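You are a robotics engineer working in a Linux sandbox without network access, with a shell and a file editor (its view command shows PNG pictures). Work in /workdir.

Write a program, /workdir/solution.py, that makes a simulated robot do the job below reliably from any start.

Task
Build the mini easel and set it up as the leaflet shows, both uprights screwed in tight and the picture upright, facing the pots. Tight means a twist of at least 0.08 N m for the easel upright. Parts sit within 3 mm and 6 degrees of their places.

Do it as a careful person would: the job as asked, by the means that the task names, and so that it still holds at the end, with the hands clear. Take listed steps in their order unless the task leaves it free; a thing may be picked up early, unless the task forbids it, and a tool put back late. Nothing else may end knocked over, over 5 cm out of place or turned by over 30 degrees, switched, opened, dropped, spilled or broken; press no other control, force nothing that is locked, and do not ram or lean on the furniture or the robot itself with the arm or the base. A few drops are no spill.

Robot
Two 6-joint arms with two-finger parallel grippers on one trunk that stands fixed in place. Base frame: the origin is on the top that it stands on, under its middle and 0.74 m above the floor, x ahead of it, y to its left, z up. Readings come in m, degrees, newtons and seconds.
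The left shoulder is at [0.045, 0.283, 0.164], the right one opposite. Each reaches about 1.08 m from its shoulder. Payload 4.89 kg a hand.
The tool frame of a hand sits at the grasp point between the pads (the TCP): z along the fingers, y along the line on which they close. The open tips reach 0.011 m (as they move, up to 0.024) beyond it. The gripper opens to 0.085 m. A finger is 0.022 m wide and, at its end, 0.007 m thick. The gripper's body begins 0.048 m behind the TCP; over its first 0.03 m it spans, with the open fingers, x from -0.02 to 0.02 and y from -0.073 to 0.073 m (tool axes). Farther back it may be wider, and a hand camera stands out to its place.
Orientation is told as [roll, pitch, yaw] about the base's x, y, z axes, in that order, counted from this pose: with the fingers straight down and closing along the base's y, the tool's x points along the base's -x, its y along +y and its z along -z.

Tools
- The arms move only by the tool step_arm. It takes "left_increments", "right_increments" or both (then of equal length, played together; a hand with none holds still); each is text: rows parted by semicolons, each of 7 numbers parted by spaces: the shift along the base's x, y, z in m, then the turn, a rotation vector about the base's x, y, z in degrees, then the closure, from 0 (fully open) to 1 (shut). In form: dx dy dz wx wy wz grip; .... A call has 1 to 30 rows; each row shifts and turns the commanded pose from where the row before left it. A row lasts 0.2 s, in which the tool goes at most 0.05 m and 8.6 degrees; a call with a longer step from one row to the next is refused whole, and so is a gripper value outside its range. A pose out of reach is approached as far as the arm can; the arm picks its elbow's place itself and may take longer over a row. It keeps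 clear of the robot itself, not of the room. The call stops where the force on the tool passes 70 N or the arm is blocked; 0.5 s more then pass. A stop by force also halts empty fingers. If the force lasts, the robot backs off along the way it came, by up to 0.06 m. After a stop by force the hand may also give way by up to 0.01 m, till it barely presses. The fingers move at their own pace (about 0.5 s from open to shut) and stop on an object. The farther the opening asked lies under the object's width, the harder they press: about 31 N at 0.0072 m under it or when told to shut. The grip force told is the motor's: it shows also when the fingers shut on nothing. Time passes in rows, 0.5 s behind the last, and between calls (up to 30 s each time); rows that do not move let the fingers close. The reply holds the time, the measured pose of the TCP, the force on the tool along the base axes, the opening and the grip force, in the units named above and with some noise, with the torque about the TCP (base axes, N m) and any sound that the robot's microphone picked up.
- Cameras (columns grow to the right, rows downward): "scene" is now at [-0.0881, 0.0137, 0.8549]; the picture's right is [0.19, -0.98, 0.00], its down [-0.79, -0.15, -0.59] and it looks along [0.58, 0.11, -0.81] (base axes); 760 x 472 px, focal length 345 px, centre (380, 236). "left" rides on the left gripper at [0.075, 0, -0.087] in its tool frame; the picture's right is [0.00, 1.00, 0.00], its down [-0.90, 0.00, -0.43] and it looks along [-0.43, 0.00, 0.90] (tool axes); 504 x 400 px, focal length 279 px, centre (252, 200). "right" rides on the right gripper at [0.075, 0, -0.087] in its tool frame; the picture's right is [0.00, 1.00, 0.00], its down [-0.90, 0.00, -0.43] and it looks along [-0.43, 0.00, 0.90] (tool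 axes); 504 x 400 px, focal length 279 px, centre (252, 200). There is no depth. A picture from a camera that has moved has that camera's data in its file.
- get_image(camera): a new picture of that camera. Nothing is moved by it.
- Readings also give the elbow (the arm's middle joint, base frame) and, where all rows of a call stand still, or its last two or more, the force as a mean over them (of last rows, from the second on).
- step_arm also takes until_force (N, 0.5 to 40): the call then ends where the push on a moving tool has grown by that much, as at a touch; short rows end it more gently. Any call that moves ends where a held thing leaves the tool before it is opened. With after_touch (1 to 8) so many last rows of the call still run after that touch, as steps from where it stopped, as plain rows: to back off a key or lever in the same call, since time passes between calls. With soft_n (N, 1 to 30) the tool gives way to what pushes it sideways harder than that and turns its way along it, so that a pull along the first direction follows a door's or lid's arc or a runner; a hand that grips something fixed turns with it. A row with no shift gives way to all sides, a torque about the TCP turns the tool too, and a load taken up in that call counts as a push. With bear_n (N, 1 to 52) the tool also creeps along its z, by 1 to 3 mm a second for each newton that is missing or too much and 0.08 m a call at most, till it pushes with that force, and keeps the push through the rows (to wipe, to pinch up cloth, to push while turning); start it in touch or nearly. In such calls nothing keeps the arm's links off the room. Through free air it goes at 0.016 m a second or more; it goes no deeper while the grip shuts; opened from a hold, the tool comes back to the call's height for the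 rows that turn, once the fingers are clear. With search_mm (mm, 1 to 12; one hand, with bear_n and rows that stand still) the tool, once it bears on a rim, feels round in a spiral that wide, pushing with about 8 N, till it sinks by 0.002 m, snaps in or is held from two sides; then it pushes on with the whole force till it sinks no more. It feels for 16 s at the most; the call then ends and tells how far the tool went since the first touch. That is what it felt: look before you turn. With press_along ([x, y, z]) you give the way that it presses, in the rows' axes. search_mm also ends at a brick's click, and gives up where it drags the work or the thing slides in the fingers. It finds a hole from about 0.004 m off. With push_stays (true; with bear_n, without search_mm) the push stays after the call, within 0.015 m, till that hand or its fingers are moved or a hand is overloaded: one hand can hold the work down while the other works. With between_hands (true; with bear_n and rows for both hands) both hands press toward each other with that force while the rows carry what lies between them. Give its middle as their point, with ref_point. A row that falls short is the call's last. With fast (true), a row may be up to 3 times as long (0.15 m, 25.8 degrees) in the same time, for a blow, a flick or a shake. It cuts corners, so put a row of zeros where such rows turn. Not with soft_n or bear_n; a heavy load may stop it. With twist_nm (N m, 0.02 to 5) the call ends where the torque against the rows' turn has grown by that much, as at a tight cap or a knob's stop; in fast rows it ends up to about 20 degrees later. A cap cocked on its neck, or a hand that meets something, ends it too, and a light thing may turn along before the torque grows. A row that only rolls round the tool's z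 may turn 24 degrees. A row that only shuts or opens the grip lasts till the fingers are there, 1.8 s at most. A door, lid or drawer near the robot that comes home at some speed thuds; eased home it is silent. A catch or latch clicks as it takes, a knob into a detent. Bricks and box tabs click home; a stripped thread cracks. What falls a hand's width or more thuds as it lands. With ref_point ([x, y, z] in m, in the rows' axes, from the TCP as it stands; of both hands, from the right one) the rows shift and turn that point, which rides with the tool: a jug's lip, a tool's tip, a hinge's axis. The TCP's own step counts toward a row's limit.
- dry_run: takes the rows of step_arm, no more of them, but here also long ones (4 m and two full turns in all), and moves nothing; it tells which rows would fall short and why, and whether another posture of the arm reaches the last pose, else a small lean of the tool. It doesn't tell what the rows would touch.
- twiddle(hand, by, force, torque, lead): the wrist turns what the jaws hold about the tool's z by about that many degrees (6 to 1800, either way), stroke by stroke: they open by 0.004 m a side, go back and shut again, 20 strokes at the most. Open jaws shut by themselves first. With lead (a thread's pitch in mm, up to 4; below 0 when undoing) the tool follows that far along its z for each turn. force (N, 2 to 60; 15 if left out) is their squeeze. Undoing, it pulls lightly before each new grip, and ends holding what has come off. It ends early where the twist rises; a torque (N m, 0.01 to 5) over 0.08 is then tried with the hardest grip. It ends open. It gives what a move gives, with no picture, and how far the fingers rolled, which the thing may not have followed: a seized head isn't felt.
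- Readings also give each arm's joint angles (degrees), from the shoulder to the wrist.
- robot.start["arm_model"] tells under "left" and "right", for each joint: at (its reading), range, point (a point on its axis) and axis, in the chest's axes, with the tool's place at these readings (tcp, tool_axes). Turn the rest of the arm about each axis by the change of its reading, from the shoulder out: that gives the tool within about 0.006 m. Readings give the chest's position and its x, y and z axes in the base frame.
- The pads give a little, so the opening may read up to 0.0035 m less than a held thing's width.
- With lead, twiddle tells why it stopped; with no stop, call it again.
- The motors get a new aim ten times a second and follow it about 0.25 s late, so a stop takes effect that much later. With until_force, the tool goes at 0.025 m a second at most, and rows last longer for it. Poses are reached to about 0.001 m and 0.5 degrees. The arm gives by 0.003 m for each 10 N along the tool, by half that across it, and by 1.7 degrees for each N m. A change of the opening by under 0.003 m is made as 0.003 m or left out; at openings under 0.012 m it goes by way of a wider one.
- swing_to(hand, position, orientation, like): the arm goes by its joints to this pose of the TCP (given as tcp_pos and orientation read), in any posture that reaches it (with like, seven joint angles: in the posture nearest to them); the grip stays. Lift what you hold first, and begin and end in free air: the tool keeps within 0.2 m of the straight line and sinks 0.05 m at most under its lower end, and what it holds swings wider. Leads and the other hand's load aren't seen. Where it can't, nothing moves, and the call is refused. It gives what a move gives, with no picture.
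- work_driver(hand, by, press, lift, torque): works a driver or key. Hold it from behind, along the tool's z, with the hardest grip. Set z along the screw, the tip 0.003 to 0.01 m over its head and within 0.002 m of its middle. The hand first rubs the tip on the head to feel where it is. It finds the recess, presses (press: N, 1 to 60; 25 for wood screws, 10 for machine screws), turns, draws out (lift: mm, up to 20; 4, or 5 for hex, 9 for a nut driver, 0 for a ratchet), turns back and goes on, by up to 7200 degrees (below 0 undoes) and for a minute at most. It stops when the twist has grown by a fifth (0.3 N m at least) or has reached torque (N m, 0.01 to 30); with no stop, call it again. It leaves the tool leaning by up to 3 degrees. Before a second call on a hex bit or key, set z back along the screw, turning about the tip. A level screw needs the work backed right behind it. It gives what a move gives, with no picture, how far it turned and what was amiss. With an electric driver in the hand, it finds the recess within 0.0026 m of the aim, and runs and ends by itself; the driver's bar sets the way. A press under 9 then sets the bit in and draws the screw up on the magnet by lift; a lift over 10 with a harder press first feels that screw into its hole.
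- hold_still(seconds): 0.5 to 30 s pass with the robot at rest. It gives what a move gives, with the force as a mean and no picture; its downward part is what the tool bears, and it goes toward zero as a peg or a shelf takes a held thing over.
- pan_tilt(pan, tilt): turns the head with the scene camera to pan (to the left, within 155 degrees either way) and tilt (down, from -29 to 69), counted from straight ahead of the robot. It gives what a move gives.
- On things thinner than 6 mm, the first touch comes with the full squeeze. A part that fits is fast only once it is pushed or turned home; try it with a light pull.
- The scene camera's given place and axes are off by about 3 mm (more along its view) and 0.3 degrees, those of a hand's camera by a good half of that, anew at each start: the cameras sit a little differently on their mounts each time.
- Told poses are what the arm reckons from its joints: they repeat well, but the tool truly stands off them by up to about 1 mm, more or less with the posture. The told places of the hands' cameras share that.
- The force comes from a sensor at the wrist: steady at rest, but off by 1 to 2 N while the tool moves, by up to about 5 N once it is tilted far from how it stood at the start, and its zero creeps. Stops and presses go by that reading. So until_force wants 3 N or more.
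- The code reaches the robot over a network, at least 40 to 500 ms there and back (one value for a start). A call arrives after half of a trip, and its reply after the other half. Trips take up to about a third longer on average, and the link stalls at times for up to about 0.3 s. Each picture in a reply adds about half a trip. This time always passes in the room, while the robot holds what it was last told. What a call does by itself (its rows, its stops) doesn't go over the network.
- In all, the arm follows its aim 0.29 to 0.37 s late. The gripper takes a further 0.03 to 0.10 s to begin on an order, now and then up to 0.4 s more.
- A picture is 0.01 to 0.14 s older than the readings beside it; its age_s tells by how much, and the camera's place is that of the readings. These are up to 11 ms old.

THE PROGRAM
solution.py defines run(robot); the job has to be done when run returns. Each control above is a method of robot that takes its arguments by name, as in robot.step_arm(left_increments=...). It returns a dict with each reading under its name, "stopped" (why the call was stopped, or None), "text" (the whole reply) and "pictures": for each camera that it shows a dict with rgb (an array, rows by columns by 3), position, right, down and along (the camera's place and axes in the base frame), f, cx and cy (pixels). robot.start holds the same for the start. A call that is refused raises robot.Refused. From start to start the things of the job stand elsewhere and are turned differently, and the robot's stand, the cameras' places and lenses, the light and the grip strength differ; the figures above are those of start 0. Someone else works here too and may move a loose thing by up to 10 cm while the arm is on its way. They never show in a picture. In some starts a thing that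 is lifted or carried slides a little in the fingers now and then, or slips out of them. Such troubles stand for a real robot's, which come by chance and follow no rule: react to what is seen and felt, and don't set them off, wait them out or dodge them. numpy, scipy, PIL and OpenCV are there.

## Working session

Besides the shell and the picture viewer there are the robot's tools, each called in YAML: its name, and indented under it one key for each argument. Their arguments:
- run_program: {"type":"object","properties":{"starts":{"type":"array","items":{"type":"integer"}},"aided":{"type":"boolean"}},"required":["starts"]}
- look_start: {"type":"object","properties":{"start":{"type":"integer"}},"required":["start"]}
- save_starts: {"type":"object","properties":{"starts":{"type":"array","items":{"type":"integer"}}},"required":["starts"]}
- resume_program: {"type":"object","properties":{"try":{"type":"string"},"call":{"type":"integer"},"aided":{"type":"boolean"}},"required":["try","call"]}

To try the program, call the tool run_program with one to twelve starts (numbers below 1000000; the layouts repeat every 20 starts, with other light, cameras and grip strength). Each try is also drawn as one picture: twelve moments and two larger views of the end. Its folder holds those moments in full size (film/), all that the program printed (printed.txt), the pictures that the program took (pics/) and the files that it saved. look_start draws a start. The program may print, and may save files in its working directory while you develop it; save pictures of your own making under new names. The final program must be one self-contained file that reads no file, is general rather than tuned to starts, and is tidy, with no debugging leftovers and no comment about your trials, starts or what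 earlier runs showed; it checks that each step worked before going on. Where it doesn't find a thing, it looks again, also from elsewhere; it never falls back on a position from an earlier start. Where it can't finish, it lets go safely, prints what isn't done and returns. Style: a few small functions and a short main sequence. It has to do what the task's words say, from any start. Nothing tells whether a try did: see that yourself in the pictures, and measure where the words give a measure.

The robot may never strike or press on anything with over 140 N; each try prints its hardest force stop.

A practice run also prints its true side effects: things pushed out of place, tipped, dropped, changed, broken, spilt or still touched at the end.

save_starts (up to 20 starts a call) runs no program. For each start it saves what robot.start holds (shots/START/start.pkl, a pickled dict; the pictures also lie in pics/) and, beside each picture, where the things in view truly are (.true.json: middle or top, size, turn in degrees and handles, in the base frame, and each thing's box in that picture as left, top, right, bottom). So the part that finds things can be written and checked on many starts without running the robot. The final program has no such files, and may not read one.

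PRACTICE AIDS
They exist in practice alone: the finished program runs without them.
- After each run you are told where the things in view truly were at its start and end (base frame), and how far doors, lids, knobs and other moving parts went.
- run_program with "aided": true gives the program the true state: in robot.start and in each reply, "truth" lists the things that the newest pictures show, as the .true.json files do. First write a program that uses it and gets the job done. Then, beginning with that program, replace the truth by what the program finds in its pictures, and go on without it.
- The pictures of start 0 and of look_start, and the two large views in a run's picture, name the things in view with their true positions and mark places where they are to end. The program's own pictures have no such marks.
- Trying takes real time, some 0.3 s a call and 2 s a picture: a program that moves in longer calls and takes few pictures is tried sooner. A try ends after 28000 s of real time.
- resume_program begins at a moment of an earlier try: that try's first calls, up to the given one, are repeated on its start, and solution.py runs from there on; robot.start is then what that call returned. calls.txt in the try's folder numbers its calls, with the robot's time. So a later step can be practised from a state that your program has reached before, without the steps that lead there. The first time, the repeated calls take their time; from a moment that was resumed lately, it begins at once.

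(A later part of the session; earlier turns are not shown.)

```bash
cd /workdir && cat src/e_see.py src/f_bench.py
```

```text
# ---------------------------------------------------------------- seeing

# Colours as log(red / green) and log(blue / green) less the table's, and how far they scatter.
COLOURS = {'table': (0, 0, 0.06), 'wood': (0.19, -0.19, 0.11), 'green': (-0.43, 0, 0.2), 'white': (-0.1, 0.17, 0.1),
           'pink': (0.4, 0.35, 0.22), 'blue': (-0.7, 0.9, 0.55), 'steel': (-0.1, 0.2, 0.12)}
TABLE_GRID = shift(-100, -760, 0) @ np.diag([2.5, 2.5, 1, 1]), (340, 608)


# How far a thing may be off in shift and turn: flat on the table, level at any height, anyhow, in the fingers.
FLAT, LEVEL, LOOSE = (10, 10, 0.3, 0.05, 0.05, 10), (10, 10, 6, 0.05, 0.05, 10), (10, 10, 8, 15, 15, 15)
GRIPPED = (4, 0.5, 3, 0.3, 4, 0.3)


class View:
    """A picture, its camera, and the pixels that the robot itself leaves free."""

    def __init__(self, picture, arms, arm=None, tone=None):
        self.told, self.arm, self.rgb = camera_pose(picture), arm, np.asarray(picture['rgb'], np.float32)
        self.lens = np.array([[picture['f'], 0, picture['cx'] - 0.5], [0, picture['f'], picture['cy'] - 0.5], [0, 0, 1]])
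        logs = np.log(cv2.GaussianBlur(self.rgb, (0, 0), 0.7) + 4)
        self.chroma = logs[..., ::2] - logs[..., 1:2]
        self.free = np.ones(self.rgb.shape[:2], np.uint8)
        bodies = [apply(each.pose, solid.corners) for each in arms for solid in hand_at(each.pose, each.opening).solids]
        ball = 1.15 * np.vstack([apply(turn(axis, 90), circle(1, 12)) for axis in (X, Y, Z)])
        bodies += [centre + radius * ball for each in arms if each is not arm for centre, radius in zip(*each.balls(each.pose))]
        self.free = self.clear_of(bodies, 4)
        if tone is None:
            table = self.free > self.clear_of([list(product((320, 700), (-490, 490), [0]))])
            tone = np.median(self.chroma[table], axis=0)
        self.tone = tone

    @property
    def camera(self):
        return self.told @ self.arm.mount if self.arm else self.told

    def project(self, points):
        """Pixels and depths of points."""
        local = apply(inv(self.camera), points) @ self.lens.T
        return local[:, :2] / np.maximum(local[:, 2:], 1), local[:, 2]

    def clear_of(self, bodies, margin=0):
        """The free pixels that none of these convex bodies covers."""
        mask = np.zeros_like(self.free)
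        for corners in map(np.array, bodies):
            depth = self.project(corners)[1] - 15
            cuts = [corners[i] + (corners[j] - corners[i]) * depth[i] / (depth[i] - depth[j])
                    for i, j in product(np.flatnonzero(depth > 0), np.flatnonzero(depth <= 0))]
            corners = np.array([*corners[depth > 0], *cuts])
            if len(corners):
                cv2.fillConvexPoly(mask, cv2.convexHull(self.project(corners)[0].round().astype(np.int32)), 1)
        return self.free * (1 - cv2.dilate(mask, np.ones((2 * margin + 1,) * 2, np.uint8)))

    def without(self, things, margin=1):
        return self.clear_of([apply(thing.pose, solid.corners) for thing in things for solid in thing.solids], margin)

    def likeness(self, colour, chroma):
        *centre, scatter = COLOURS[colour]
        return 1 / (1 + (((chroma - self.tone - centre) / scatter) ** 2).sum(-1) ** 2)

    def from_above(self, image, height):
        """An image of this camera, laid on the level plane at that height."""
        frame = inv(self.camera) @ shift(z=height) @ TABLE_GRID[0]
        warp = self.lens @ frame[:3, [1, 0, 3]]
        rows, columns = TABLE_GRID[1]
        flat = cv2.warpPerspective(image.astype(np.float32), warp, (columns, rows), flags=cv2.WARP_INVERSE_MAP | 1)
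        return flat * (warp[2, 0] * np.arange(columns) + warp[2, 1] * np.arange(rows)[:, None] + warp[2, 2] > 0)


def outline(view, thing, things, gap=4):
    """Points on the thing's visible outline and hole rims.

    Each comes with its outward image direction, its colour, whether it is on a rim and whether its own colour lies behind it.
    """
    eye, found = view.camera[:3, 3], []
    loops = [(apply(thing.pose, solid.corners), solid, 1) for solid in thing.solids]
    for x, y, z, radius, facing in thing.holes:
        rim = apply(thing.pose, circle(radius) + (x, y, z))
        if facing * unit(eye - rim[0]) @ thing.pose[:3, 2] > 0.35:
            loops.append((rim, thing.solids[0], -1))
    for corners, solid, sign in loops:
        pixels, depth = view.project(corners)
        order = cv2.convexHull(pixels.astype(np.float32), returnPoints=False)[:, 0]
        a, b = order, np.roll(order, -1)
        lengths = norm(pixels[b] - pixels[a], axis=1) * (np.minimum(depth[a], depth[b]) > 10)
        ends = np.cumsum(lengths)
        at = np.arange(1, ends[-1], max(ends[-1] / 400, gap if sign > 0 else gap / 2))
        i = np.searchsorted(ends, at)
        share = (1 - (ends[i] - at) / lengths[i]) / depth[b[i]]
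        share = share / (share + (ends[i] - at) / lengths[i] / depth[a[i]])
        points = corners[a[i]] + share[:, None] * (corners[b[i]] - corners[a[i]])
        normals = sign * unit(pixels[b[i]] - pixels[a[i]])[:, ::-1] * (1, -1)
        spots = view.project(points)[0].round().astype(int)
        keep = ((spots > 3) & (spots < np.array(view.free.shape[::-1]) - 4)).all(1)
        keep[keep] = view.free[spots[keep, 1], spots[keep, 0]] > 0
        beside = points + np.c_[normals, np.zeros(len(normals))] @ view.camera[:3, :3].T * (0.6 if sign > 0 else 0)
        faint = np.zeros(len(points), bool)
        for other in things:
            for piece in other.solids:
                if piece is not solid or other is not thing:
                    keep &= ~piece.hides(other.pose, eye, beside)
                    if sign > 0 and piece.colour == solid.colour:
                        behind = piece.hides(other.pose, eye, eye + 10 * (beside - eye))
                        keep &= ~behind | (other is not thing)
                        faint |= behind
        found += [(points[i], normals[i], solid.colour, sign < 0, faint[i]) for i in np.flatnonzero(keep)]
    return [np.array(column) for column in zip(*found)]


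def find_edges(view, pixels, normals, colours, reach):
    """Along each normal, the offset of the likeliest border of that colour, and how clear it is."""
    offsets = np.arange(-reach - 3, reach + 3.1, 0.5)
    line = pixels[:, None] + offsets[:, None] * normals[:, None]
    sideways = normals[:, None, ::-1] * (1, -1)
    sample = lambda image, at: cv2.remap(image, at.astype(np.float32), None, cv2.INTER_LINEAR, borderMode=cv2.BORDER_REPLICATE)
    rgb = np.mean([sample(view.rgb, line + k * sideways) for k in (-1.2, 0, 1.2)], axis=0)
    opponent = rgb @ np.array([[2, -2, 0], [0, -2, 2], [0.33, 0.33, 0.33]]).T / (rgb.mean((1, 2), keepdims=True) + 30)
    slope = norm(opponent[:, 4:] - opponent[:, :-4], axis=-1)[:, 2:-2]
    chroma, like = sample(view.chroma, line), np.zeros(line.shape[:2])
    for colour in set(colours):
        like[colours == colour] = view.likeness(colour, chroma[colours == colour])
    inner, outer = like[:, :-8], like[:, 8:]
    clear = np.sqrt(slope) * (0.15 + inner) * (1 - 0.6 * outer) * (sample(view.free, line) > 0)[:, 4:-4]
    peaks = (slope[:, 1:-1] >= slope[:, 2:]) & (slope[:, 1:-1] > slope[:, :-2])
    offsets = offsets[5:-5]
    best = (clear[:, 1:-1] * peaks * np.exp(-0.5 * (offsets / reach) ** 2)).argmax(1)
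    rows = np.arange(len(best))
    before, peak, after = (slope[rows, best + k] for k in range(3))
    fine = 0.25 * (before - after) / np.minimum(before - 2 * peak + after, -1e-6)
    return offsets[best] + fine.clip(-0.3, 0.3), clear[rows, best + 1] * peaks[rows, best] * (peak > 0.05)


def fit(group, views, things, spread, reach=12, pivot=None, calibrate=False):
    """Moves a rigid group of things until its outline lies on the pictures' edges.

    spread: how far it may be off, in the pivot's frame; reach: how far, in mm, edges are sought at first;
    calibrate: also corrects the camera's mount.
    Returns the share of the outline that is confirmed, and that of the hole rims (2/3 if none is in view).
    """
    start, moved, arm = [thing.pose for thing in group], np.zeros(12), views[0].arm
    pivot = shift(*group[0].centre()) if pivot is None else pivot
    mount = as_step(arm.mount) if calibrate else np.zeros(6)
    stiffness = 1 / np.r_[spread, np.array([2, 2, 2, 0.2, 0.2, 0.2]) * (1 if calibrate else 1e-3)] ** 2
    near = [thing for thing in things if thing not in group and None not in thing.colours] + group
    for stage in (1, 0.7, 0.45, 0.3, 0.15, 0.05, 0):
        rows = []
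        for view, thing in product(views, group):
            seen = outline(view, thing, near)
            if seen:
                points, normals, colours, rims, faint = seen
                pixels, depth = view.project(points)
                scale = view.lens[0, 0] / depth
                offsets, clear = find_edges(view, pixels, normals, colours, round(2.5 + stage * reach * scale.mean()))
                local = np.c_[normals, -((pixels - view.lens[:2, 2]) * normals).sum(1) / view.lens[0, 0]] * scale[:, None]
                push, lever = local @ view.camera[:3, :3].T @ pivot[:3, :3], apply(inv(pivot), points) - moved[:3]
                own = np.cross(apply(inv(view.camera), points), local)
                slopes = np.c_[push, np.radians(np.cross(lever, push)), -local, -np.radians(own)]
                slack = 0.6 + (0.4 if view.arm else 4) * scale + 0.5 * stage * reach * scale
                rows.append((slopes, offsets, np.minimum(clear / 0.3, 1), slack, rims, faint))
        if not rows:
            return 0, 0
        slopes, misses, weights, slack, rims, faint = map(np.concatenate, zip(*rows))
        step = np.zeros(12)
        for width in (2, 1, 0.7, 0.5):
            trust = weights * (1 - 0.6 * faint) / (1 + ((misses - slopes @ step) / (width * slack)) ** 2) ** 2 / (2 * slack) ** 2
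            step = np.linalg.solve(slopes.T * trust @ slopes + np.diag(stiffness),
                                   slopes.T * trust @ misses - stiffness * (moved + np.r_[np.zeros(6), mount]))
        moved += step
        for thing, first in zip(group, start):
            thing.pose = pivot @ nudge(moved[:6]) @ inv(pivot) @ first
        if calibrate:
            arm.mount = nudge(mount + moved[6:])
    confirmed = (np.abs(misses - slopes @ step) < slack) & (weights > 0.25)
    return confirmed.sum() / max((confirmed | ~faint).sum(), 25), (confirmed[rims].sum() + 4) / (rims.sum() + 6)


def mark_seen(thing, views):
    """How plainly the pictures show a grey or blue spot where the thing has its mark (0.5 if they cannot tell)."""
    scores = []
    for view in views if thing.mark else ():
        point = apply(thing.pose, [thing.mark])
        pixel, depth = view.project(point)
        column, row = pixel[0].round().astype(int)
        size = int(5 * view.lens[0, 0] / max(depth[0], 50))
        patch = np.s_[max(row - size, 0):row + size + 1, max(column - size, 0):column + size + 1]
        if (size > 1 and min(row, column) > 0 and view.free[patch].sum() == (2 * size + 1) ** 2
                and not thing.solids[0].hides(thing.pose, view.camera[:3, 3], point)[0]):
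            red, chroma = view.rgb[patch][..., 0] + 4, view.chroma[patch] - view.tone
            warmth = red * (1 - 0.6 * np.exp(chroma[..., 1] - chroma[..., 0]))
            scores.append(np.clip(1 - warmth.min() / (0.4 * np.median(red)), 0, 1))
    return np.mean(scores) if scores else 0.5


def spot(thing, rest, views, things, edge):
    """Where on the table the pictures show the colour and the footprint of the thing, resting that way.

    Yields up to three poses, the likeliest first, each with its match (1 at best).
    """
    alike = [other for other in things if other.colours & (thing.colours | {'white'})]
    corners = apply(rest, thing.corners)
    low, high = apply(rest, thing.solids[0].corners)[:, 2].min(), apply(rest, thing.solids[0].corners)[:, 2].max()
    votes, seen = 0, 0
    for view in views:
        free = view.without(alike)
        vote = np.max([view.likeness(colour, view.chroma) for colour in thing.colours - {'steel'}], axis=0) * free
        for height in low + (high - low) * np.array([0.2, 0.55, 0.9]):
            votes, seen = votes + view.from_above(vote, height), seen + view.from_above(free, height)
    evidence, poses, matches = votes / np.maximum(seen, 2), [], []
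    first = int((edge - TABLE_GRID[0][1, 3]) / 2.5)
    evidence[:, :max(first, 0)] = evidence[:, first + 480:] = evidence[328:] = 0
    middle = (corners.min(0) + corners.max(0)) * (0.5, 0.5, 0)
    size = int(norm((corners - middle)[:, :2], axis=1).max() / 2.5) + 8
    standing = thing.solids[0].is_round and abs(rest[2, 2]) > 0.9
    for yaw in [0] if standing else np.arange(0, 180, min(10, 180 / size)):
        poses.append(turn(Z, yaw) @ shift(*-middle) @ rest)
        cells = (apply(poses[-1], thing.corners)[:, 1::-1] / 2.5 + size).round().astype(np.int32)
        inside = cv2.fillConvexPoly(np.zeros((2 * size + 1,) * 2, np.uint8), cv2.convexHull(cells), 1)
        around = cv2.dilate(inside, np.ones((13, 13), np.uint8)) - cv2.dilate(inside, np.ones((3, 3), np.uint8))
        matches.append(cv2.filter2D(evidence, -1, inside / inside.sum() - 0.6 * around / around.sum(), borderType=0))
    matches = np.array(matches)
    for _ in range(3):
        best, row, column = np.unravel_index(matches.argmax(), matches.shape)
        if matches[best, row, column] > 0.3:
            yield shift(*apply(TABLE_GRID[0], [(row, column, 0)])[0]) @ poses[best], matches[best, row, column]
        matches[:, max(row - 16, 0):row + 17, max(column - 16, 0):column + 17] = 0


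def refine(thing, views, things, spreads, reach):
    """Fits the thing either way round, freer only where that fits better. Returns its confirmed share and a score."""
    tries, first = [], thing.pose
    turns = [0] if thing.solids[0].is_round and abs(first[2, 2]) > 0.7 else [0, 180]
    for start in [thing.turned(turn(Z, yaw)) for yaw in turns]:
        for freedom, spread in enumerate(spreads):
            thing.pose = start
            if spread is not LOOSE:
                thing.pose = thing.levelled()
            support, rims = fit([thing], views, things, spread, reach)
            tries.append((support + rims / 2 + mark_seen(thing, views) - 0.06 * freedom, support, thing.pose))
    score, support, thing.pose = max(tries, key=lambda tried: tried[0])
    return support, score


def table_edge(view):
    """The y of the right edge of the table, which is 1200 mm long and lighter than the floor."""
    green, like = view.rgb[..., 1], view.likeness('table', view.chroma)
    light = green > 0.7 * np.median(view.from_above(green, 0)[170:310, 150:450])
    votes = view.from_above((light * (0.3 + (like > 0.1)) - 0.5) * view.free, 0)[10:320].sum(0)
    return apply(TABLE_GRID[0], [(0, np.convolve(votes, np.ones(480), 'valid').argmax(), 0)])[0, 1]


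# ---------------------------------------------------------------- finding things

class Bench:
    """The two arms, and all that is known of the table."""

    def __init__(self, robot):
        self.robot, self.arms = robot, (Arm(robot, 'left'), Arm(robot, 'right'))
        self.arms[0].other, self.arms[1].other = self.arms[::-1]
        self.parts, self.leaflet, self.fixtures = make_parts(), make_leaflet(), []
        self.base, self.tones = self.parts['base'], {}
        self.seats = {}   # the parts that are built in, with their poses on the base

    def things(self, *but):
        return [thing for thing in (self.leaflet, *self.parts.values(), *self.fixtures)
                if thing.pose is not None and thing not in but]

    def loose(self):
        held = [arm.held for arm in self.arms]
        return [thing for thing in (self.leaflet, *self.parts.values()) if thing not in self.seats and thing not in held]

    def holder(self, part):
        return next((arm for arm in self.arms if arm.held is part), None)

    def picture(self, arm=None):
        name = arm.name if arm else 'scene'
        view = View(self.robot.get_image(camera=name)['pictures'][name], self.arms, arm, self.tones.get(name))
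        self.tones[name] = view.tone
        return view

    def go(self, arm, goals, margin=10):
        """Takes the arm to the first of these poses that has room and a free way, and tells whether there was one."""
        load = apply(arm.hold, arm.held.skin) if arm.held else None
        for goal in goals:
            if arm.room(goal, self.things(arm.held), load=load)[0] > margin and arm.travel(goal, self.things()):
                return True
        return False

    def park(self, arm):
        """Takes the arm to a high place on its own side, from where it overlooks that half of the table."""
        if np.allclose(arm.pose, arm.home, atol=0.05) and arm.room(arm.pose, self.things(arm.held))[0] > 10:
            return
        places = [*product((480, 430), (330, 260, 190)), *product((560, 640, 720), (330, 420, 240))]
        if self.go(arm, [viewpoint((x, arm.side * y, 0), 470, 0, 12) for x, y in places], 15):
            arm.home = arm.pose

    def reach(self, arm, goals, margin=10):
        """Like go, with the other arm out of the way first."""
        self.park(arm.other)
        if not self.go(arm, goals, margin):
            raise NoRoom('the %s arm has no free way' % arm.name)

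    def reseat(self):
        for part, seat in self.seats.items():
            part.pose = None if self.base.pose is None else self.base.pose @ seat

    def search(self, thing, views):
        """Finds a thing anywhere on the table, or leaves its pose None."""
        best, spreads = (0, None), [FLAT] if thing in (self.base, self.leaflet) else [LEVEL, LOOSE]
        for thing.pose, match in (found for rest in thing.rests for found in spot(thing, rest, views, self.things(thing), self.edge)):
            support, score = refine(thing, views, self.things(), spreads, 12 + thing.radius / 20)
            if support > 0.6 and score + match > best[0]:
                best = score + match, thing.pose
            if support > 0.8 and match > 0.5:
                break
        thing.pose = best[1]

    def update(self, views, things):
        """Forgets those of the things that are not where they were, and searches for all that are missing."""
        for thing in things:
            if thing.pose is not None and fit([thing], views, self.things(), FLAT, 4)[0] < 0.55:
                thing.pose = None
        self.reseat()
        for thing in things:
            if thing.pose is None:
                self.search(thing, views)
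                self.reseat()

    def survey(self, *wanted):
        """Looks over the table, and from other places as long as something is missing."""
        for arm in self.arms:
            self.park(arm)
        views = [self.picture(arm) for arm in (*self.arms, None)]
        self.update(views, self.loose())
        for (x, y), arm in product([(500, 100), (320, 350), (560, 480), (640, 200)], self.arms):
            if any(thing.pose is None for thing in self.loose()):
                self.park(arm.other)
                if self.go(arm, [viewpoint((x, arm.side * y, 0), 440, yaw, 12) for yaw in (0, 60, -60, 120, -120)]):
                    views = views[-5:] + [self.picture(arm), self.picture()]
                    self.update(views, [thing for thing in self.loose() if thing.pose is None])
        for thing in wanted:
            if thing.pose is None:
                raise Trouble('the %s is nowhere to be seen' % thing.name)

    def look(self, arm, thing, count):
        """Close pictures of a thing, from well apart directions."""
        centre, points, views = thing.centre(), apply(thing.pose, thing.skin[::5]), []
        tools = np.array([viewpoint(centre, distance + thing.radius, yaw, tilt)
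                          for distance in (150, 230) for yaw in range(0, 360, 30) for tilt in (-15, 40)])
        room = arm.room(tools, self.things(), beside=arm.other.home)
        tools, room = tools[room > 20], room[room > 20]
        if not len(tools):
            raise NoRoom('the %s arm cannot get a view of the %s' % (arm.name, thing.name))
        rays = (tools @ arm.eye)[:, :3, 3] - centre
        worth = [arm.sight(tool, points, self.things(thing)) for tool in tools] - norm(rays, axis=1) / 400 + room / 80
        rolls = arm_balls(arm.side, tools)[2]
        for _ in range(count):
            effort = np.abs(rolls - arm_balls(arm.side, arm.pose[None])[2]) + angle(tools[:, :3, 2], arm.pose[:3, 2])
            self.reach(arm, tools[np.argsort(effort / 500 - worth)[:8]])
            views.append(self.picture(arm))
            worth += np.minimum(angle(rays, views[-1].camera[:3, 3] - centre), 40) / 40
        return views

    def measure(self, part):
        """Measures a loose part from close by, and tells its ways of lying apart."""
        views, things, centre = self.look(self.arms[int(part.centre()[1] < 0)], part, 3), self.things(), part.centre()
        starts = [part.pose] + [found for rest in part.rests for found, _ in spot(part, rest, views, self.things(part), self.edge)
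                                if norm(apply(found, [part.middle])[0, :2] - centre[:2]) < 20 + part.radius / 2]
        tries = []
        for rank, part.pose in enumerate(starts):
            refine(part, views, things, [LEVEL, LOOSE], 8)
            support, score = refine(part, views, things, [LEVEL, LOOSE], 2)
            sunk = np.clip(-gaps(apply(part.pose, part.corners), 0, self.things(part)).min(), 1.5, 8)
            tries.append((score - sunk / 50 - 0.03 * bool(rank), support, part.pose))
        _, support, part.pose = max(tries, key=lambda tried: tried[0])
        if support < 0.62:
            part.pose = None
            raise Trouble('the %s is not where it was' % part.name)
        part.pose = shift(z=max(0, -apply(part.pose, part.corners)[:, 2].min())) @ part.pose

    def measure_easel(self, views):
        group = [self.base] + [part for part in self.seats if 'upright' in part.name]
        for reach in (6, 2):
            support = fit(group, views, self.things(*[arm.held for arm in self.arms]), FLAT, reach)[0]
            self.reseat()
        if support < 0.55:
            raise Trouble('the easel is not where it was')

    def measure_hold(self, arm, again=False):
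        """Measures how the held thing sits in the fingers. Returns the picture, with that thing masked out."""
        view, thing, pivot = self.picture(arm), arm.held, arm.pose @ shift(z=10)
        best = fit([thing], [view], self.things(), np.array(GRIPPED) / 8, 2, pivot)[0] if again else 0, thing.pose
        for sag, swing in product((0, 8), (0, 9, -9, 18, -18)):
            if best[0] < 0.85:
                thing.pose = pivot @ shift(*-sag * pivot[2, :3] * (1, 0, 1)) @ turn(Y, swing) @ shift(z=-10) @ arm.hold
                for reach in (6, 2):
                    support = fit([thing], [view], self.things(), GRIPPED, reach, pivot)[0]
                best = max(best, (support - (sag + abs(swing)) / 400, thing.pose), key=lambda tried: tried[0])
        if best[0] < 0.55:
            raise BadHold('the %s has moved in the fingers' % thing.name)
        thing.pose, arm.hold = best[1], inv(arm.pose) @ best[1]
        view.free = view.without([thing], 4)
        return view

    def calibrate(self, arm):
        """Corrects the camera's mount by pictures of the base from three sides."""
        views = []
        for yaw in (90, -90, 170 * arm.side):
            self.reach(arm, [viewpoint(self.base.centre(), distance, yaw + off) for off in (0, 25, -25) for distance in (280, 340)])
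            views.append(self.picture(arm))
        refine(self.base, views, self.things(), [FLAT], 8)
        if fit([self.base], views, self.things(), FLAT, 4, calibrate=True)[0] < 0.7:
            arm.mount = SAME
            raise Trouble('the base is not where it was')

    def take_stock(self):
        """The first look: the leaflet and the table's edge, then all the parts and their boards."""
        view = self.picture()
        self.fixtures, self.edge = make_room(), table_edge(view)
        for fixture in self.fixtures:
            fixture.pose = shift(y=self.edge)
        self.update([view], [self.leaflet, self.base, self.parts['canvas']])
        self.survey(self.leaflet, self.base)
        for name, board in make_boards().items():
            if self.parts[name].pose is not None:
                marker = self.parts[name].pose
                self.fixtures.append(board.at(shift(*marker[:2, 3]) @ turn(Z, heading(marker))))
```

```bash
cd /workdir && cat src/g_handle.py src/h_main.py src/x_debug.py
```

```text
# ---------------------------------------------------------------- handling things

LIFT, UNFIT = 70 * Z, -50


def ease(bench, arm, part, tools, way, opening, beside=None):
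    """For each tool pose, how well the arm can come in from that far along the way (-inf where it cannot)."""
    if not len(tools):
        return np.zeros(0)
    steps = np.array([shift(*way * share) for share in np.linspace(0, 1, int(norm(way) / 30) + 2)])
    beside = arm.other.home if beside is None else beside
    room = arm.room(steps[:, None] @ tools, bench.things(part), opening, beside=beside, snug=True)
    room = room.reshape(len(steps), -1).min(0)
    strain = 0.04 * angle(tools[:, :3, 2], -Z) + 0.01 * np.abs(arm_balls(arm.side, tools)[2])
    return np.where(room > 0, np.minimum(room, 18) - strain, -np.inf)


def placings(bench, arm, part, hold, width):
    """The tool poses that put the part, held so, in its place from above, and how well each goes (-inf if not at all)."""
    place, height = STEPS[part.name]
    tools = bench.base.pose @ shift(*place) @ part.twins @ inv(hold)
    tools = tools[tools[:, 2, 2] < -0.25]
    return tools, ease(bench, arm, part, tools, (height + 30) * Z, width + 14)


def holds(bench, part):
    """Each arm with each grasp and its width, and how well the part can be built in so (below UNFIT if not at all)."""
    return [(arm, tool, width, placings(bench, arm, part, inv(tool), width)[1].max(initial=3 * UNFIT) - rank / 2)
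            for arm, (rank, (tool, width)) in product(bench.arms, enumerate(part.grasps))]


def picks(bench, part, where, choices):
    """The ways to take the part from that pose, the best first, as (score, arm, grasp, width, opening)."""
    found = []
    for (arm, tool, width, placing), spare in product(choices, (18, 10)):
        grasps = (part.twins @ tool)[(where @ part.twins @ tool)[:, 2, 2] < -0.25]
        scores = ease(bench, arm, part, where @ grasps, LIFT, width + spare)
        if scores.max(initial=-np.inf) > -np.inf:
            score = placing + scores.max() + spare / 2 + arm.side * np.clip(where[1, 3] / 50, -4, 4)
            found.append((score, arm, grasps[scores.argmax()], width, width + spare))
    return sorted(found, key=lambda pick: -pick[0])


def meetings(bench, giver, part, hold, opening, choices):
    """Yields tool poses that offer the part so that the other hand gets a grasp fit to build it in, with that grasp and its width."""
    taker, options = giver.other, []
    for (arm, tool, width, placing), twin in product(choices, part.twins[::max(1, len(part.twins) // 8)]):
        grip, hand = hold @ twin @ tool, hand_balls(round(width + 20))
        points = apply(grip @ np.array([SAME, shift(z=-30)]), hand[:, :3])
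        if arm is taker and placing > UNFIT and gaps(points, hand[:, 3], [hand_at(SAME, opening + 24)], table=False).min() > 6:
            options.append((placing, axes(Z - grip[:3, 2] + grip[:3, 3] / 1000, -Z - grip[:3, 2] + X / 20), tool, width))
    places = product((0, 35, -35), (0, 30, -30), (580, 520, 640), (80, 0))
    for (pitch, yaw, x, y), (_, frame, tool, width) in product(places, sorted(options, key=lambda option: -option[0])[:12]):
        offer = shift(x, giver.side * y, 370) @ turn(Z, yaw) @ turn(Y, pitch) @ axes(-giver.side * Y, Z) @ inv(frame)
        if giver.room(offer, bench.things(part), opening, apply(hold, part.skin), taker.home)[0] > 15:
            tools = offer @ hold @ part.twins @ tool
            room = taker.room(tools[:, None] @ np.array([SAME, shift(z=-60)]), bench.things(part), width + 20, beside=offer)
            room = room.reshape(-1, 2).min(1)
            scores = np.where(room > 6, np.minimum(room, 18) - 0.01 * np.abs(arm_balls(taker.side, tools)[2]), -np.inf)
            if scores.max() > -np.inf:
                yield offer, part.twins[scores.argmax()] @ tool, width


def close_in(bench, arm, thing, tool, width, way, spread):
    """From the start of the way in: has a last look at the thing, feels its way to it and grips it."""
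    view, start = bench.picture(None if thing is bench.leaflet else arm), arm.pose
    for reach in (5, 2):
        support = fit([thing], [view], bench.things(), spread, reach)[0]
    if support < 0.6:
        raise Trouble('the %s has moved' % thing.name)
    goal = thing.pose @ tool
    near = shift(*unit(way) * 12) @ goal
    arm.line(shift(*way * 0.7) @ goal)
    arm.play(np.concatenate([glide(arm.pose, near), glide(near, goal, pace=3)]), until_force=7)
    if norm(arm.pose[:3, 3] - goal[:3, 3]) < 4 and arm.take(thing, width):
        return
    arm.fingers(width + 18)
    arm.line(start, 15)
    raise Trouble('the fingers missed the %s' % thing.name)


def fetch(bench, part):
    """Measures a loose part, or a like one that is better placed, and picks it up."""
    if part.pose is None:
        bench.survey(part)
    choices = holds(bench, part)
    alike = [other for other in bench.loose() if other.solids is part.solids and other.pose is not None]
    if len(alike) > 1:
        best = max(alike, key=lambda other: max([pick[0] for pick in picks(bench, other, other.pose, choices)], default=-np.inf))
        part.pose, best.pose = best.pose, part.pose
    bench.measure(part)
    ways = picks(bench, part, part.pose, choices)
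    leading = (way for way in ways if way[0] > UNFIT or next(meetings(bench, way[1], part, inv(way[2]), way[3], choices), None))
    for _, arm, tool, width, arm.width in chain(leading, ways[:8]):
        bench.park(arm.other)
        if bench.go(arm, [shift(*LIFT) @ part.pose @ tool], 0):
            close_in(bench, arm, part, tool, width, LIFT, FLAT)
            arm.line(shift(*LIFT) @ arm.pose, 15)
            return
    raise NoRoom('no grasp of the %s has room' % part.name)


def hand_over(bench, giver, part):
    """Passes the part to the other hand, which takes it so that it can be built in."""
    taker = giver.other
    for offer, tool, width in islice(meetings(bench, giver, part, giver.hold, giver.opening, holds(bench, part)), 6):
        bench.park(taker)
        if not bench.go(giver, [offer]):
            continue
        bench.measure_hold(giver)
        way, taker.width = -60 * (part.pose @ tool)[:3, 2], width + 20
        if bench.go(taker, [shift(*way) @ part.pose @ tool], 4):
            close_in(bench, taker, part, tool, width, way, (3, 3, 3, 0.3, 0.3, 0.3))
            giver.release(24)
            giver.line(giver.pose @ shift(z=-70), 20)
            return
    raise BadHold('the %s cannot be built in as it is held' % part.name)


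def aims(bench, arm, part, guess):
    """Brings the held part over its place. Yields the tool pose that should put it home, then others, each after a new look."""
    height, seat = STEPS[part.name][1], inv(bench.base.pose) @ guess @ arm.hold

    def home():
        return bench.base.pose @ seat @ inv(arm.hold)

    def blur(tool):
        """How badly the base shows from there, and how much of the part has the base behind it."""
        base, eye = bench.base, (tool @ arm.eye)[:3, 3]
        behind = base.solids[0].hides(base.pose, eye, eye + 10 * (apply(tool @ arm.hold, part.skin) - eye))
        top = apply(base.pose, base.skin[base.skin[:, 2] == BASE_TOP][::4] + Z)
        return round(behind.mean() - arm.sight(tool, top, bench.things()), 1)

    aside = [shift(*step + (height + rise) * Z) @ home() for rise in (50, 120) for step in (*circle(110, 8), *circle(170, 8))]
    bench.reach(arm, sorted(aside, key=blur))
    first = bench.measure_hold(arm)
    bench.measure_easel([first])
    bench.reach(arm, [shift(z=height + 16) @ home()], 0)
    for offset in [0 * X, 0 * X, *circle(1.5, 6), *circle(3, 9)]:
        bench.measure_easel([first, bench.measure_hold(arm, again=True)])
        yield shift(*offset) @ home()
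        arm.line(shift(z=height + 16 + home()[2, 3] - arm.pose[2, 3]) @ arm.pose, 15)
    raise Trouble('the %s does not go home' % part.name)


def lower(arm, home, height):
    """Lowers the held part until it meets something, gently at both ends. Returns how far it is from home."""
    for level, pace in ((height - 10, 3), (8, 20), (-3, 2)):
        if level < arm.pose[2, 3] - home[2, 3] - 3 and arm.line(shift(z=level) @ home, pace, until_force=8):
            break
    return arm.pose[2, 3] - home[2, 3]


def build_in(bench, arm, part):
    """Puts the held part in its place and lets go."""
    height = STEPS[part.name][1]
    tools, scores = placings(bench, arm, part, arm.hold, arm.opening)
    for home in aims(bench, arm, part, tools[scores.argmax()]):
        arm.settle(shift(z=height + 6) @ home)
        try:
            if lower(arm, home, height) > 4.5:
                continue
        except Slipped:
            print('the %s slipped over its place' % part.name)
        arm.held = None
        arm.fingers(arm.grip_width + 14)
        arm.line(shift(z=height + 40) @ home, 20)
        return


def touch(arm, home):
    """Sets the stud down from over this pose, and returns the height at which the tool comes to rest."""
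    arm.settle(shift(z=STUD_LENGTH + 4) @ home)
    arm.line(home, 1.5, until_force=4)
    arm.play([arm.pose] * 4, bear_n=4)
    return arm.pose[2, 3]


def screw_in(bench, arm, rod):
    """Feels for the socket, where the stud sinks deeper than on the wood beside it, and screws the rod in until it is tight."""
    tools, scores = placings(bench, arm, rod, arm.hold, 16)
    miss = np.abs(arm_balls(arm.side, tools)[2] + 120) + 360 * (scores == -np.inf)
    for home in aims(bench, arm, rod, tools[miss.argmin()]):
        surface = touch(arm, shift(*-10 * bench.base.pose[:3, 1]) @ home)
        arm.line(shift(z=9) @ arm.pose, 10)
        if touch(arm, home) < surface - 0.8:
            break
    arm.held = None
    arm.play([arm.pose @ turn(Z, 8 * row) for row in range(1, 31)], bear_n=4)
    arm.width = 30
    for _ in range(3):
        reply = arm.call('twiddle', hand=arm.name, by=1080, lead=PITCH, torque=0.12)
        tight = 'twist' in str(reply['stopped'])
        if tight:
            break
    else:
        arm.take(rod, 16)
    arm.line(shift(z=60) @ arm.pose, 15)
    if not tight:
        raise Trouble('the %s does not get tight' % rod.name)


def confirm(bench, arm, part):
    """Looks whether the part sits in its place, and counts it as built in if so."""
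    seat = shift(*STEPS[part.name][0])
    for count in (1, 3):
        part.pose = bench.base.pose @ seat
        views = bench.look(arm, part, count)
        if count > 1:
            bench.measure_easel(views)
            part.pose = bench.base.pose @ seat
        if fit([part], views, bench.things(), (2, 2, 2, 1, 1, 1), 3)[0] > 0.75:
            bench.seats[part] = seat
            bench.reseat()
            return
    part.pose = None
    raise Trouble('the %s is not in its place' % part.name)


def install(bench, part):
    """One step of the leaflet, from wherever the part is now."""
    if not bench.holder(part):
        fetch(bench, part)
    arm = bench.holder(part)
    if placings(bench, arm, part, arm.hold, arm.opening)[1].max(initial=-np.inf) == -np.inf:
        hand_over(bench, arm, part)
        arm = arm.other
    (screw_in if 'upright' in part.name else build_in)(bench, arm, part)
    confirm(bench, arm, part)


def free_places(bench, part):
    """Poses in which the part could rest on the bare table, from the middle outward."""
    spots = [np.array([x, y, 0]) for x in range(360, 660, 35) for y in np.arange(80, 1130, 35) + bench.edge]
    for rest, place in product(part.rests, sorted(spots, key=lambda spot: norm(spot - (550, part.centre()[1] / 2, 0)))):
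        middle = apply(rest, [part.middle])[0] * (1, 1, 0) + apply(rest, part.corners)[:, 2].min() * Z
        yaws = [0] if len(part.twins) > 2 and rest[2, 2] > 0.9 else range(0, 360, 30)
        poses = np.array([shift(*place) @ turn(Z, yaw) @ shift(*-middle) @ rest for yaw in yaws])
        points = apply(poses, part.skin)
        on_table = (points[..., 0].max(1) < 690) & (np.abs(points[..., 1] - bench.edge - 600).max(1) < 570)
        yield from poses[on_table & (gaps(points, 0, bench.things(part), table=False).min(1) > 15)]


def set_down(bench, arm):
    """Stands what the arm holds on a free spot, if possible on one from where it can be taken and built in."""
    part, options = arm.held, []
    choices = [choice for choice in holds(bench, part) if choice[3] > UNFIT]
    for place in free_places(bench, part):
        tools = place @ part.twins @ inv(arm.hold)
        tools = tools[tools[:, 2, 2] < -0.3]
        scores = ease(bench, arm, part, tools, LIFT, arm.opening + 14)
        if scores.max(initial=0) > 0:
            later = [pick[0] for pick in picks(bench, part, place, choices)]
            options.append((min(scores.max(), 8) + max(later, default=UNFIT) - len(options) / 3, tools[scores.argmax()]))
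            if len(options) > (8 if later else 60):
                break
    bench.reach(arm, [shift(*LIFT) @ tool for _, tool in sorted(options, key=lambda option: -option[0])], 0)
    lower(arm, shift(*-LIFT) @ arm.pose, 15)
    arm.release()
    arm.line(shift(*LIFT) @ arm.pose, 20)


def slide_leaflet(bench, goal):
    """Takes the leaflet's stand by its upper edge and slides it over the table to the goal."""
    leaflet, best = bench.leaflet, (0, None)
    for arm in bench.arms:
        bench.park(arm)
    bench.update([bench.picture()], [leaflet])
    stations = glide(leaflet.pose, goal, pace=30)
    ghosts = [leaflet.at(frame) for frame in (leaflet.pose, stations[len(stations) // 2], goal)]
    for arm, (tool, width) in product(bench.arms, leaflet.grasps):
        way = -60 * (leaflet.pose @ tool)[:3, 2]
        scores = [ease(bench, arm, leaflet, (frame @ tool)[None], way, 40)[0] for frame in (leaflet.pose, goal)]
        for ghost in ghosts:
            links, sizes = arm_balls(arm.side, (ghost.pose @ tool)[None])[:2]
            scores.append(3 * gaps(links, sizes, [ghost]).min())
        if min(scores) - abs(tool[0, 3]) / 50 > best[0]:
            best = min(scores) - abs(tool[0, 3]) / 50, (arm, tool, width, way)
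    if best[1] is None:
        raise NoRoom('the leaflet cannot be taken hold of')
    arm, tool, width, way = best[1]
    arm.width, fixtures = 40, bench.fixtures
    bench.fixtures = fixtures + ghosts
    try:
        bench.park(arm.other)
    finally:
        bench.fixtures = fixtures
    bench.reach(arm, [shift(*way) @ leaflet.pose @ tool], 0)
    close_in(bench, arm, leaflet, tool, width, way, FLAT)
    arm.line(goal @ inv(arm.hold), 10)
    arm.release(36)
    arm.line(arm.pose @ shift(z=-60), 15)
    bench.park(arm)


# ---------------------------------------------------------------- the job

def persist(bench, step, *arguments, tries=10):
    """Does a step, and after a mishap takes a new look at the table and tries again."""
    trouble = None
    for attempt in range(tries):
        try:
            if trouble:
                bench.survey(bench.base)
                if isinstance(trouble, BadHold) or attempt % 3 == 0:
                    empty_hands(bench)
            return step(*arguments)
        except Trouble as mishap:
            trouble = mishap
            print('%s: %s' % (step.__name__, trouble))
    raise trouble


def empty_hands(bench):
    for arm in bench.arms:
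        if arm.held:
            set_down(bench, arm)


def cramped(bench):
    """Whether the leaflet keeps an arm from reaching out over its side of the table."""
    return any(arm.room(shift(520, arm.side * 450, 100) @ DOWN, [bench.leaflet])[0] < 0 for arm in bench.arms)


def build(bench):
    """Follows the leaflet, which is slid out of the arms' way meanwhile if need be."""
    leaflet_place, moved = bench.leaflet.pose, cramped(bench)
    if moved:
        persist(bench, slide_leaflet, bench, shift(max(leaflet_place[0, 3], 200)) @ turn(Z, 90))
    try:
        for arm in bench.arms:
            persist(bench, bench.calibrate, arm)
        for name in STEPS:
            persist(bench, install, bench, bench.parts[name])
    finally:
        persist(bench, empty_hands, bench)
        if moved:
            persist(bench, slide_leaflet, bench, leaflet_place)
        for arm in bench.arms:
            persist(bench, bench.park, arm)


def run(robot):
    bench = Bench(robot)
    try:
        persist(bench, bench.take_stock)
        build(bench)
        print('The easel is built.')
    except Trouble as trouble:
        missing = [name for name in STEPS if bench.parts[name] not in bench.seats]
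        print('Gave up, because %s. Not in place: %s.' % (trouble, ', '.join(missing) or 'the leaflet or the hands'))


# ================================================================ development wrapper
import pickle, sys, time, traceback
_log = open('log.txt', 'w'); _events = []; _state = {'n': 0, 't': 0, 'truth': [], 'bench': None}
np.set_printoptions(precision=1, suppress=True, linewidth=200)
def _say(*a): _log.write('%3d %6.1f ' % (_state['n'], _state['t']) + ' '.join(map(str, a)) + '\n'); _log.flush()
def _show(T): return 'None' if T is None else '(%.1f %.1f %.1f) y%.1f l%.1f' % (*T[:3, 3], heading(T), angle(T[:3, 2], Z))
class _Robot:
    def __init__(s, r): s.r, s.start, s.Refused = r, r.start, r.Refused
    def __getattr__(s, name):
        def call(**k):
            _state['n'] += 1
            try: rep = getattr(s.r, name)(**k)
            except s.Refused as e: _say('REFUSED', name, e); raise
            _state['t'] = rep.get('time', _state['t'])
            if name == 'get_image': _state['truth'] = rep.get('truth') or []; _say('pic', k['camera']); return rep
            a = k.get('hand') or ('left' if 'left_increments' in k else 'right' if 'right_increments' in k else None)
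            extra = [l for l in rep['text'].split('\n') if not l.startswith(('time', 'left_', 'right_', 'chest', 'head pan', 'left joints', 'right joints'))]
            f = sys._getframe(1); chain = []
            while f and len(chain) < 7: chain.append(f.f_code.co_name); f = f.f_back
            who = '<'.join(c for c in chain if c not in ('call', 'play', 'persist', 'run', '_run', 'install', 'go', 'wrapped', 'travel', 'reach'))[:34]
            extra = [l for l in extra if not l.startswith('stopped in row')] + (['STOP ' + rep['stopped'][:60]] if rep.get('stopped') else [])
            for h in ([a] if a else ['left', 'right']):
                _say(name[:4], h[0], who, len(k.get(h + '_increments', '').split(';')), {q: v for q, v in k.items() if 'incr' not in q and q != 'hand'} or '',
                     1000 * np.array(rep[h + '_tcp_pos']), np.array(rep[h + '_orientation']), 'F', np.array(rep[h + '_wrist_force']), 'op %.1f' % (1000 * rep[h + '_opening']), ' | '.join(extra).replace('; the commanded pose is now the measured one', '')[:200])
            return rep
        return call
def _snapshot():
    b = _state['bench']
    return {t.name + ('' if t.name != 'board' else str(i)): t.pose for i, t in enumerate(b.things())}
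_fit = fit
def fit(group, views, things, spread, reach=12, pivot=None, calibrate=False):
    before = group[0].pose
    r = _fit(group, views, things, spread, reach, pivot, calibrate)
    t = group[0]; key = {'canvas': 'posy'}.get(t.name, t.name.split()[0])
    near = [1000 * np.array(u['centre']) for u in _state['truth'] if key in u['name'] and 'board' not in u['name']]
    err = min((t.centre() - c for c in near), key=norm) if near else ''
    who = sys._getframe(1).f_code.co_name
    if who != 'refine': _say('  fit', who, t.name, [v.key for v in views], '%.2f %.2f' % r, _show(t.pose), 'moved', between(before, t.pose), 'err', err, as_step(views[0].arm.mount) if calibrate else '')
    _events.append(dict(n=_state['n'], who=who, name=t.name, views=[v.key for v in views], before=before, after=t.pose, r=r, poses=_snapshot(), mounts=[a.mount for a in _state['bench'].arms], spread=spread, reach=reach, pivot=pivot))
    return r
_refine = refine
def refine(thing, views, things, spreads, reach):
    r = _refine(thing, views, things, spreads, reach); key = {'canvas': 'posy'}.get(thing.name, thing.name.split()[0])
    near = [1000 * np.array(u['centre']) for u in _state['truth'] if key in u['name'] and 'board' not in u['name']]
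    _say('  refine', thing.name, [v.key for v in views], '%.2f %.2f' % r, _show(thing.pose), 'mark %.2f' % mark_seen(thing, views), 'err', min((thing.centre() - c for c in near), key=norm) if near else '')
    _events.append(dict(n=_state['n'], who='refined', name=thing.name, views=[v.key for v in views], after=thing.pose, r=r, poses=_snapshot(), mounts=[a.mount for a in _state['bench'].arms]))
    return r
_spot = spot
def spot(thing, rest, *a):
    for r in _spot(thing, rest, *a): _say('  spot', thing.name, '%.2f' % r[1], _show(r[0])); yield r
_picture = Bench.picture; _views = {}
def _pic(self, arm=None):
    _state['bench'] = self
    v = _picture(self, arm); v.key = '%03d_%s' % (_state['n'], arm.name if arm else 'scene')
    _views[v.key] = dict(tools=[a.pose for a in self.arms], openings=[a.opening for a in self.arms], tone=v.tone, held=[a.held and a.held.name for a in self.arms], poses=_snapshot())
    return v
Bench.picture = _pic
_init = Trouble.__init__
def _trouble(self, *a): _say('TROUBLE', *a); _init(self, *a)
Trouble.__init__ = _trouble
_run = run
def run(robot):
    t0 = time.process_time()
    try: _run(_Robot(robot))
    except Exception: traceback.print_exc(file=_log); _log.flush(); print('CRASH', traceback.format_exc()[-300:])
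    pickle.dump((_events, _views), open('events.pkl', 'wb'))
    print('calls', _state['n'], 'time', _state['t'], 'cpu %.0f' % (time.process_time() - t0))
```

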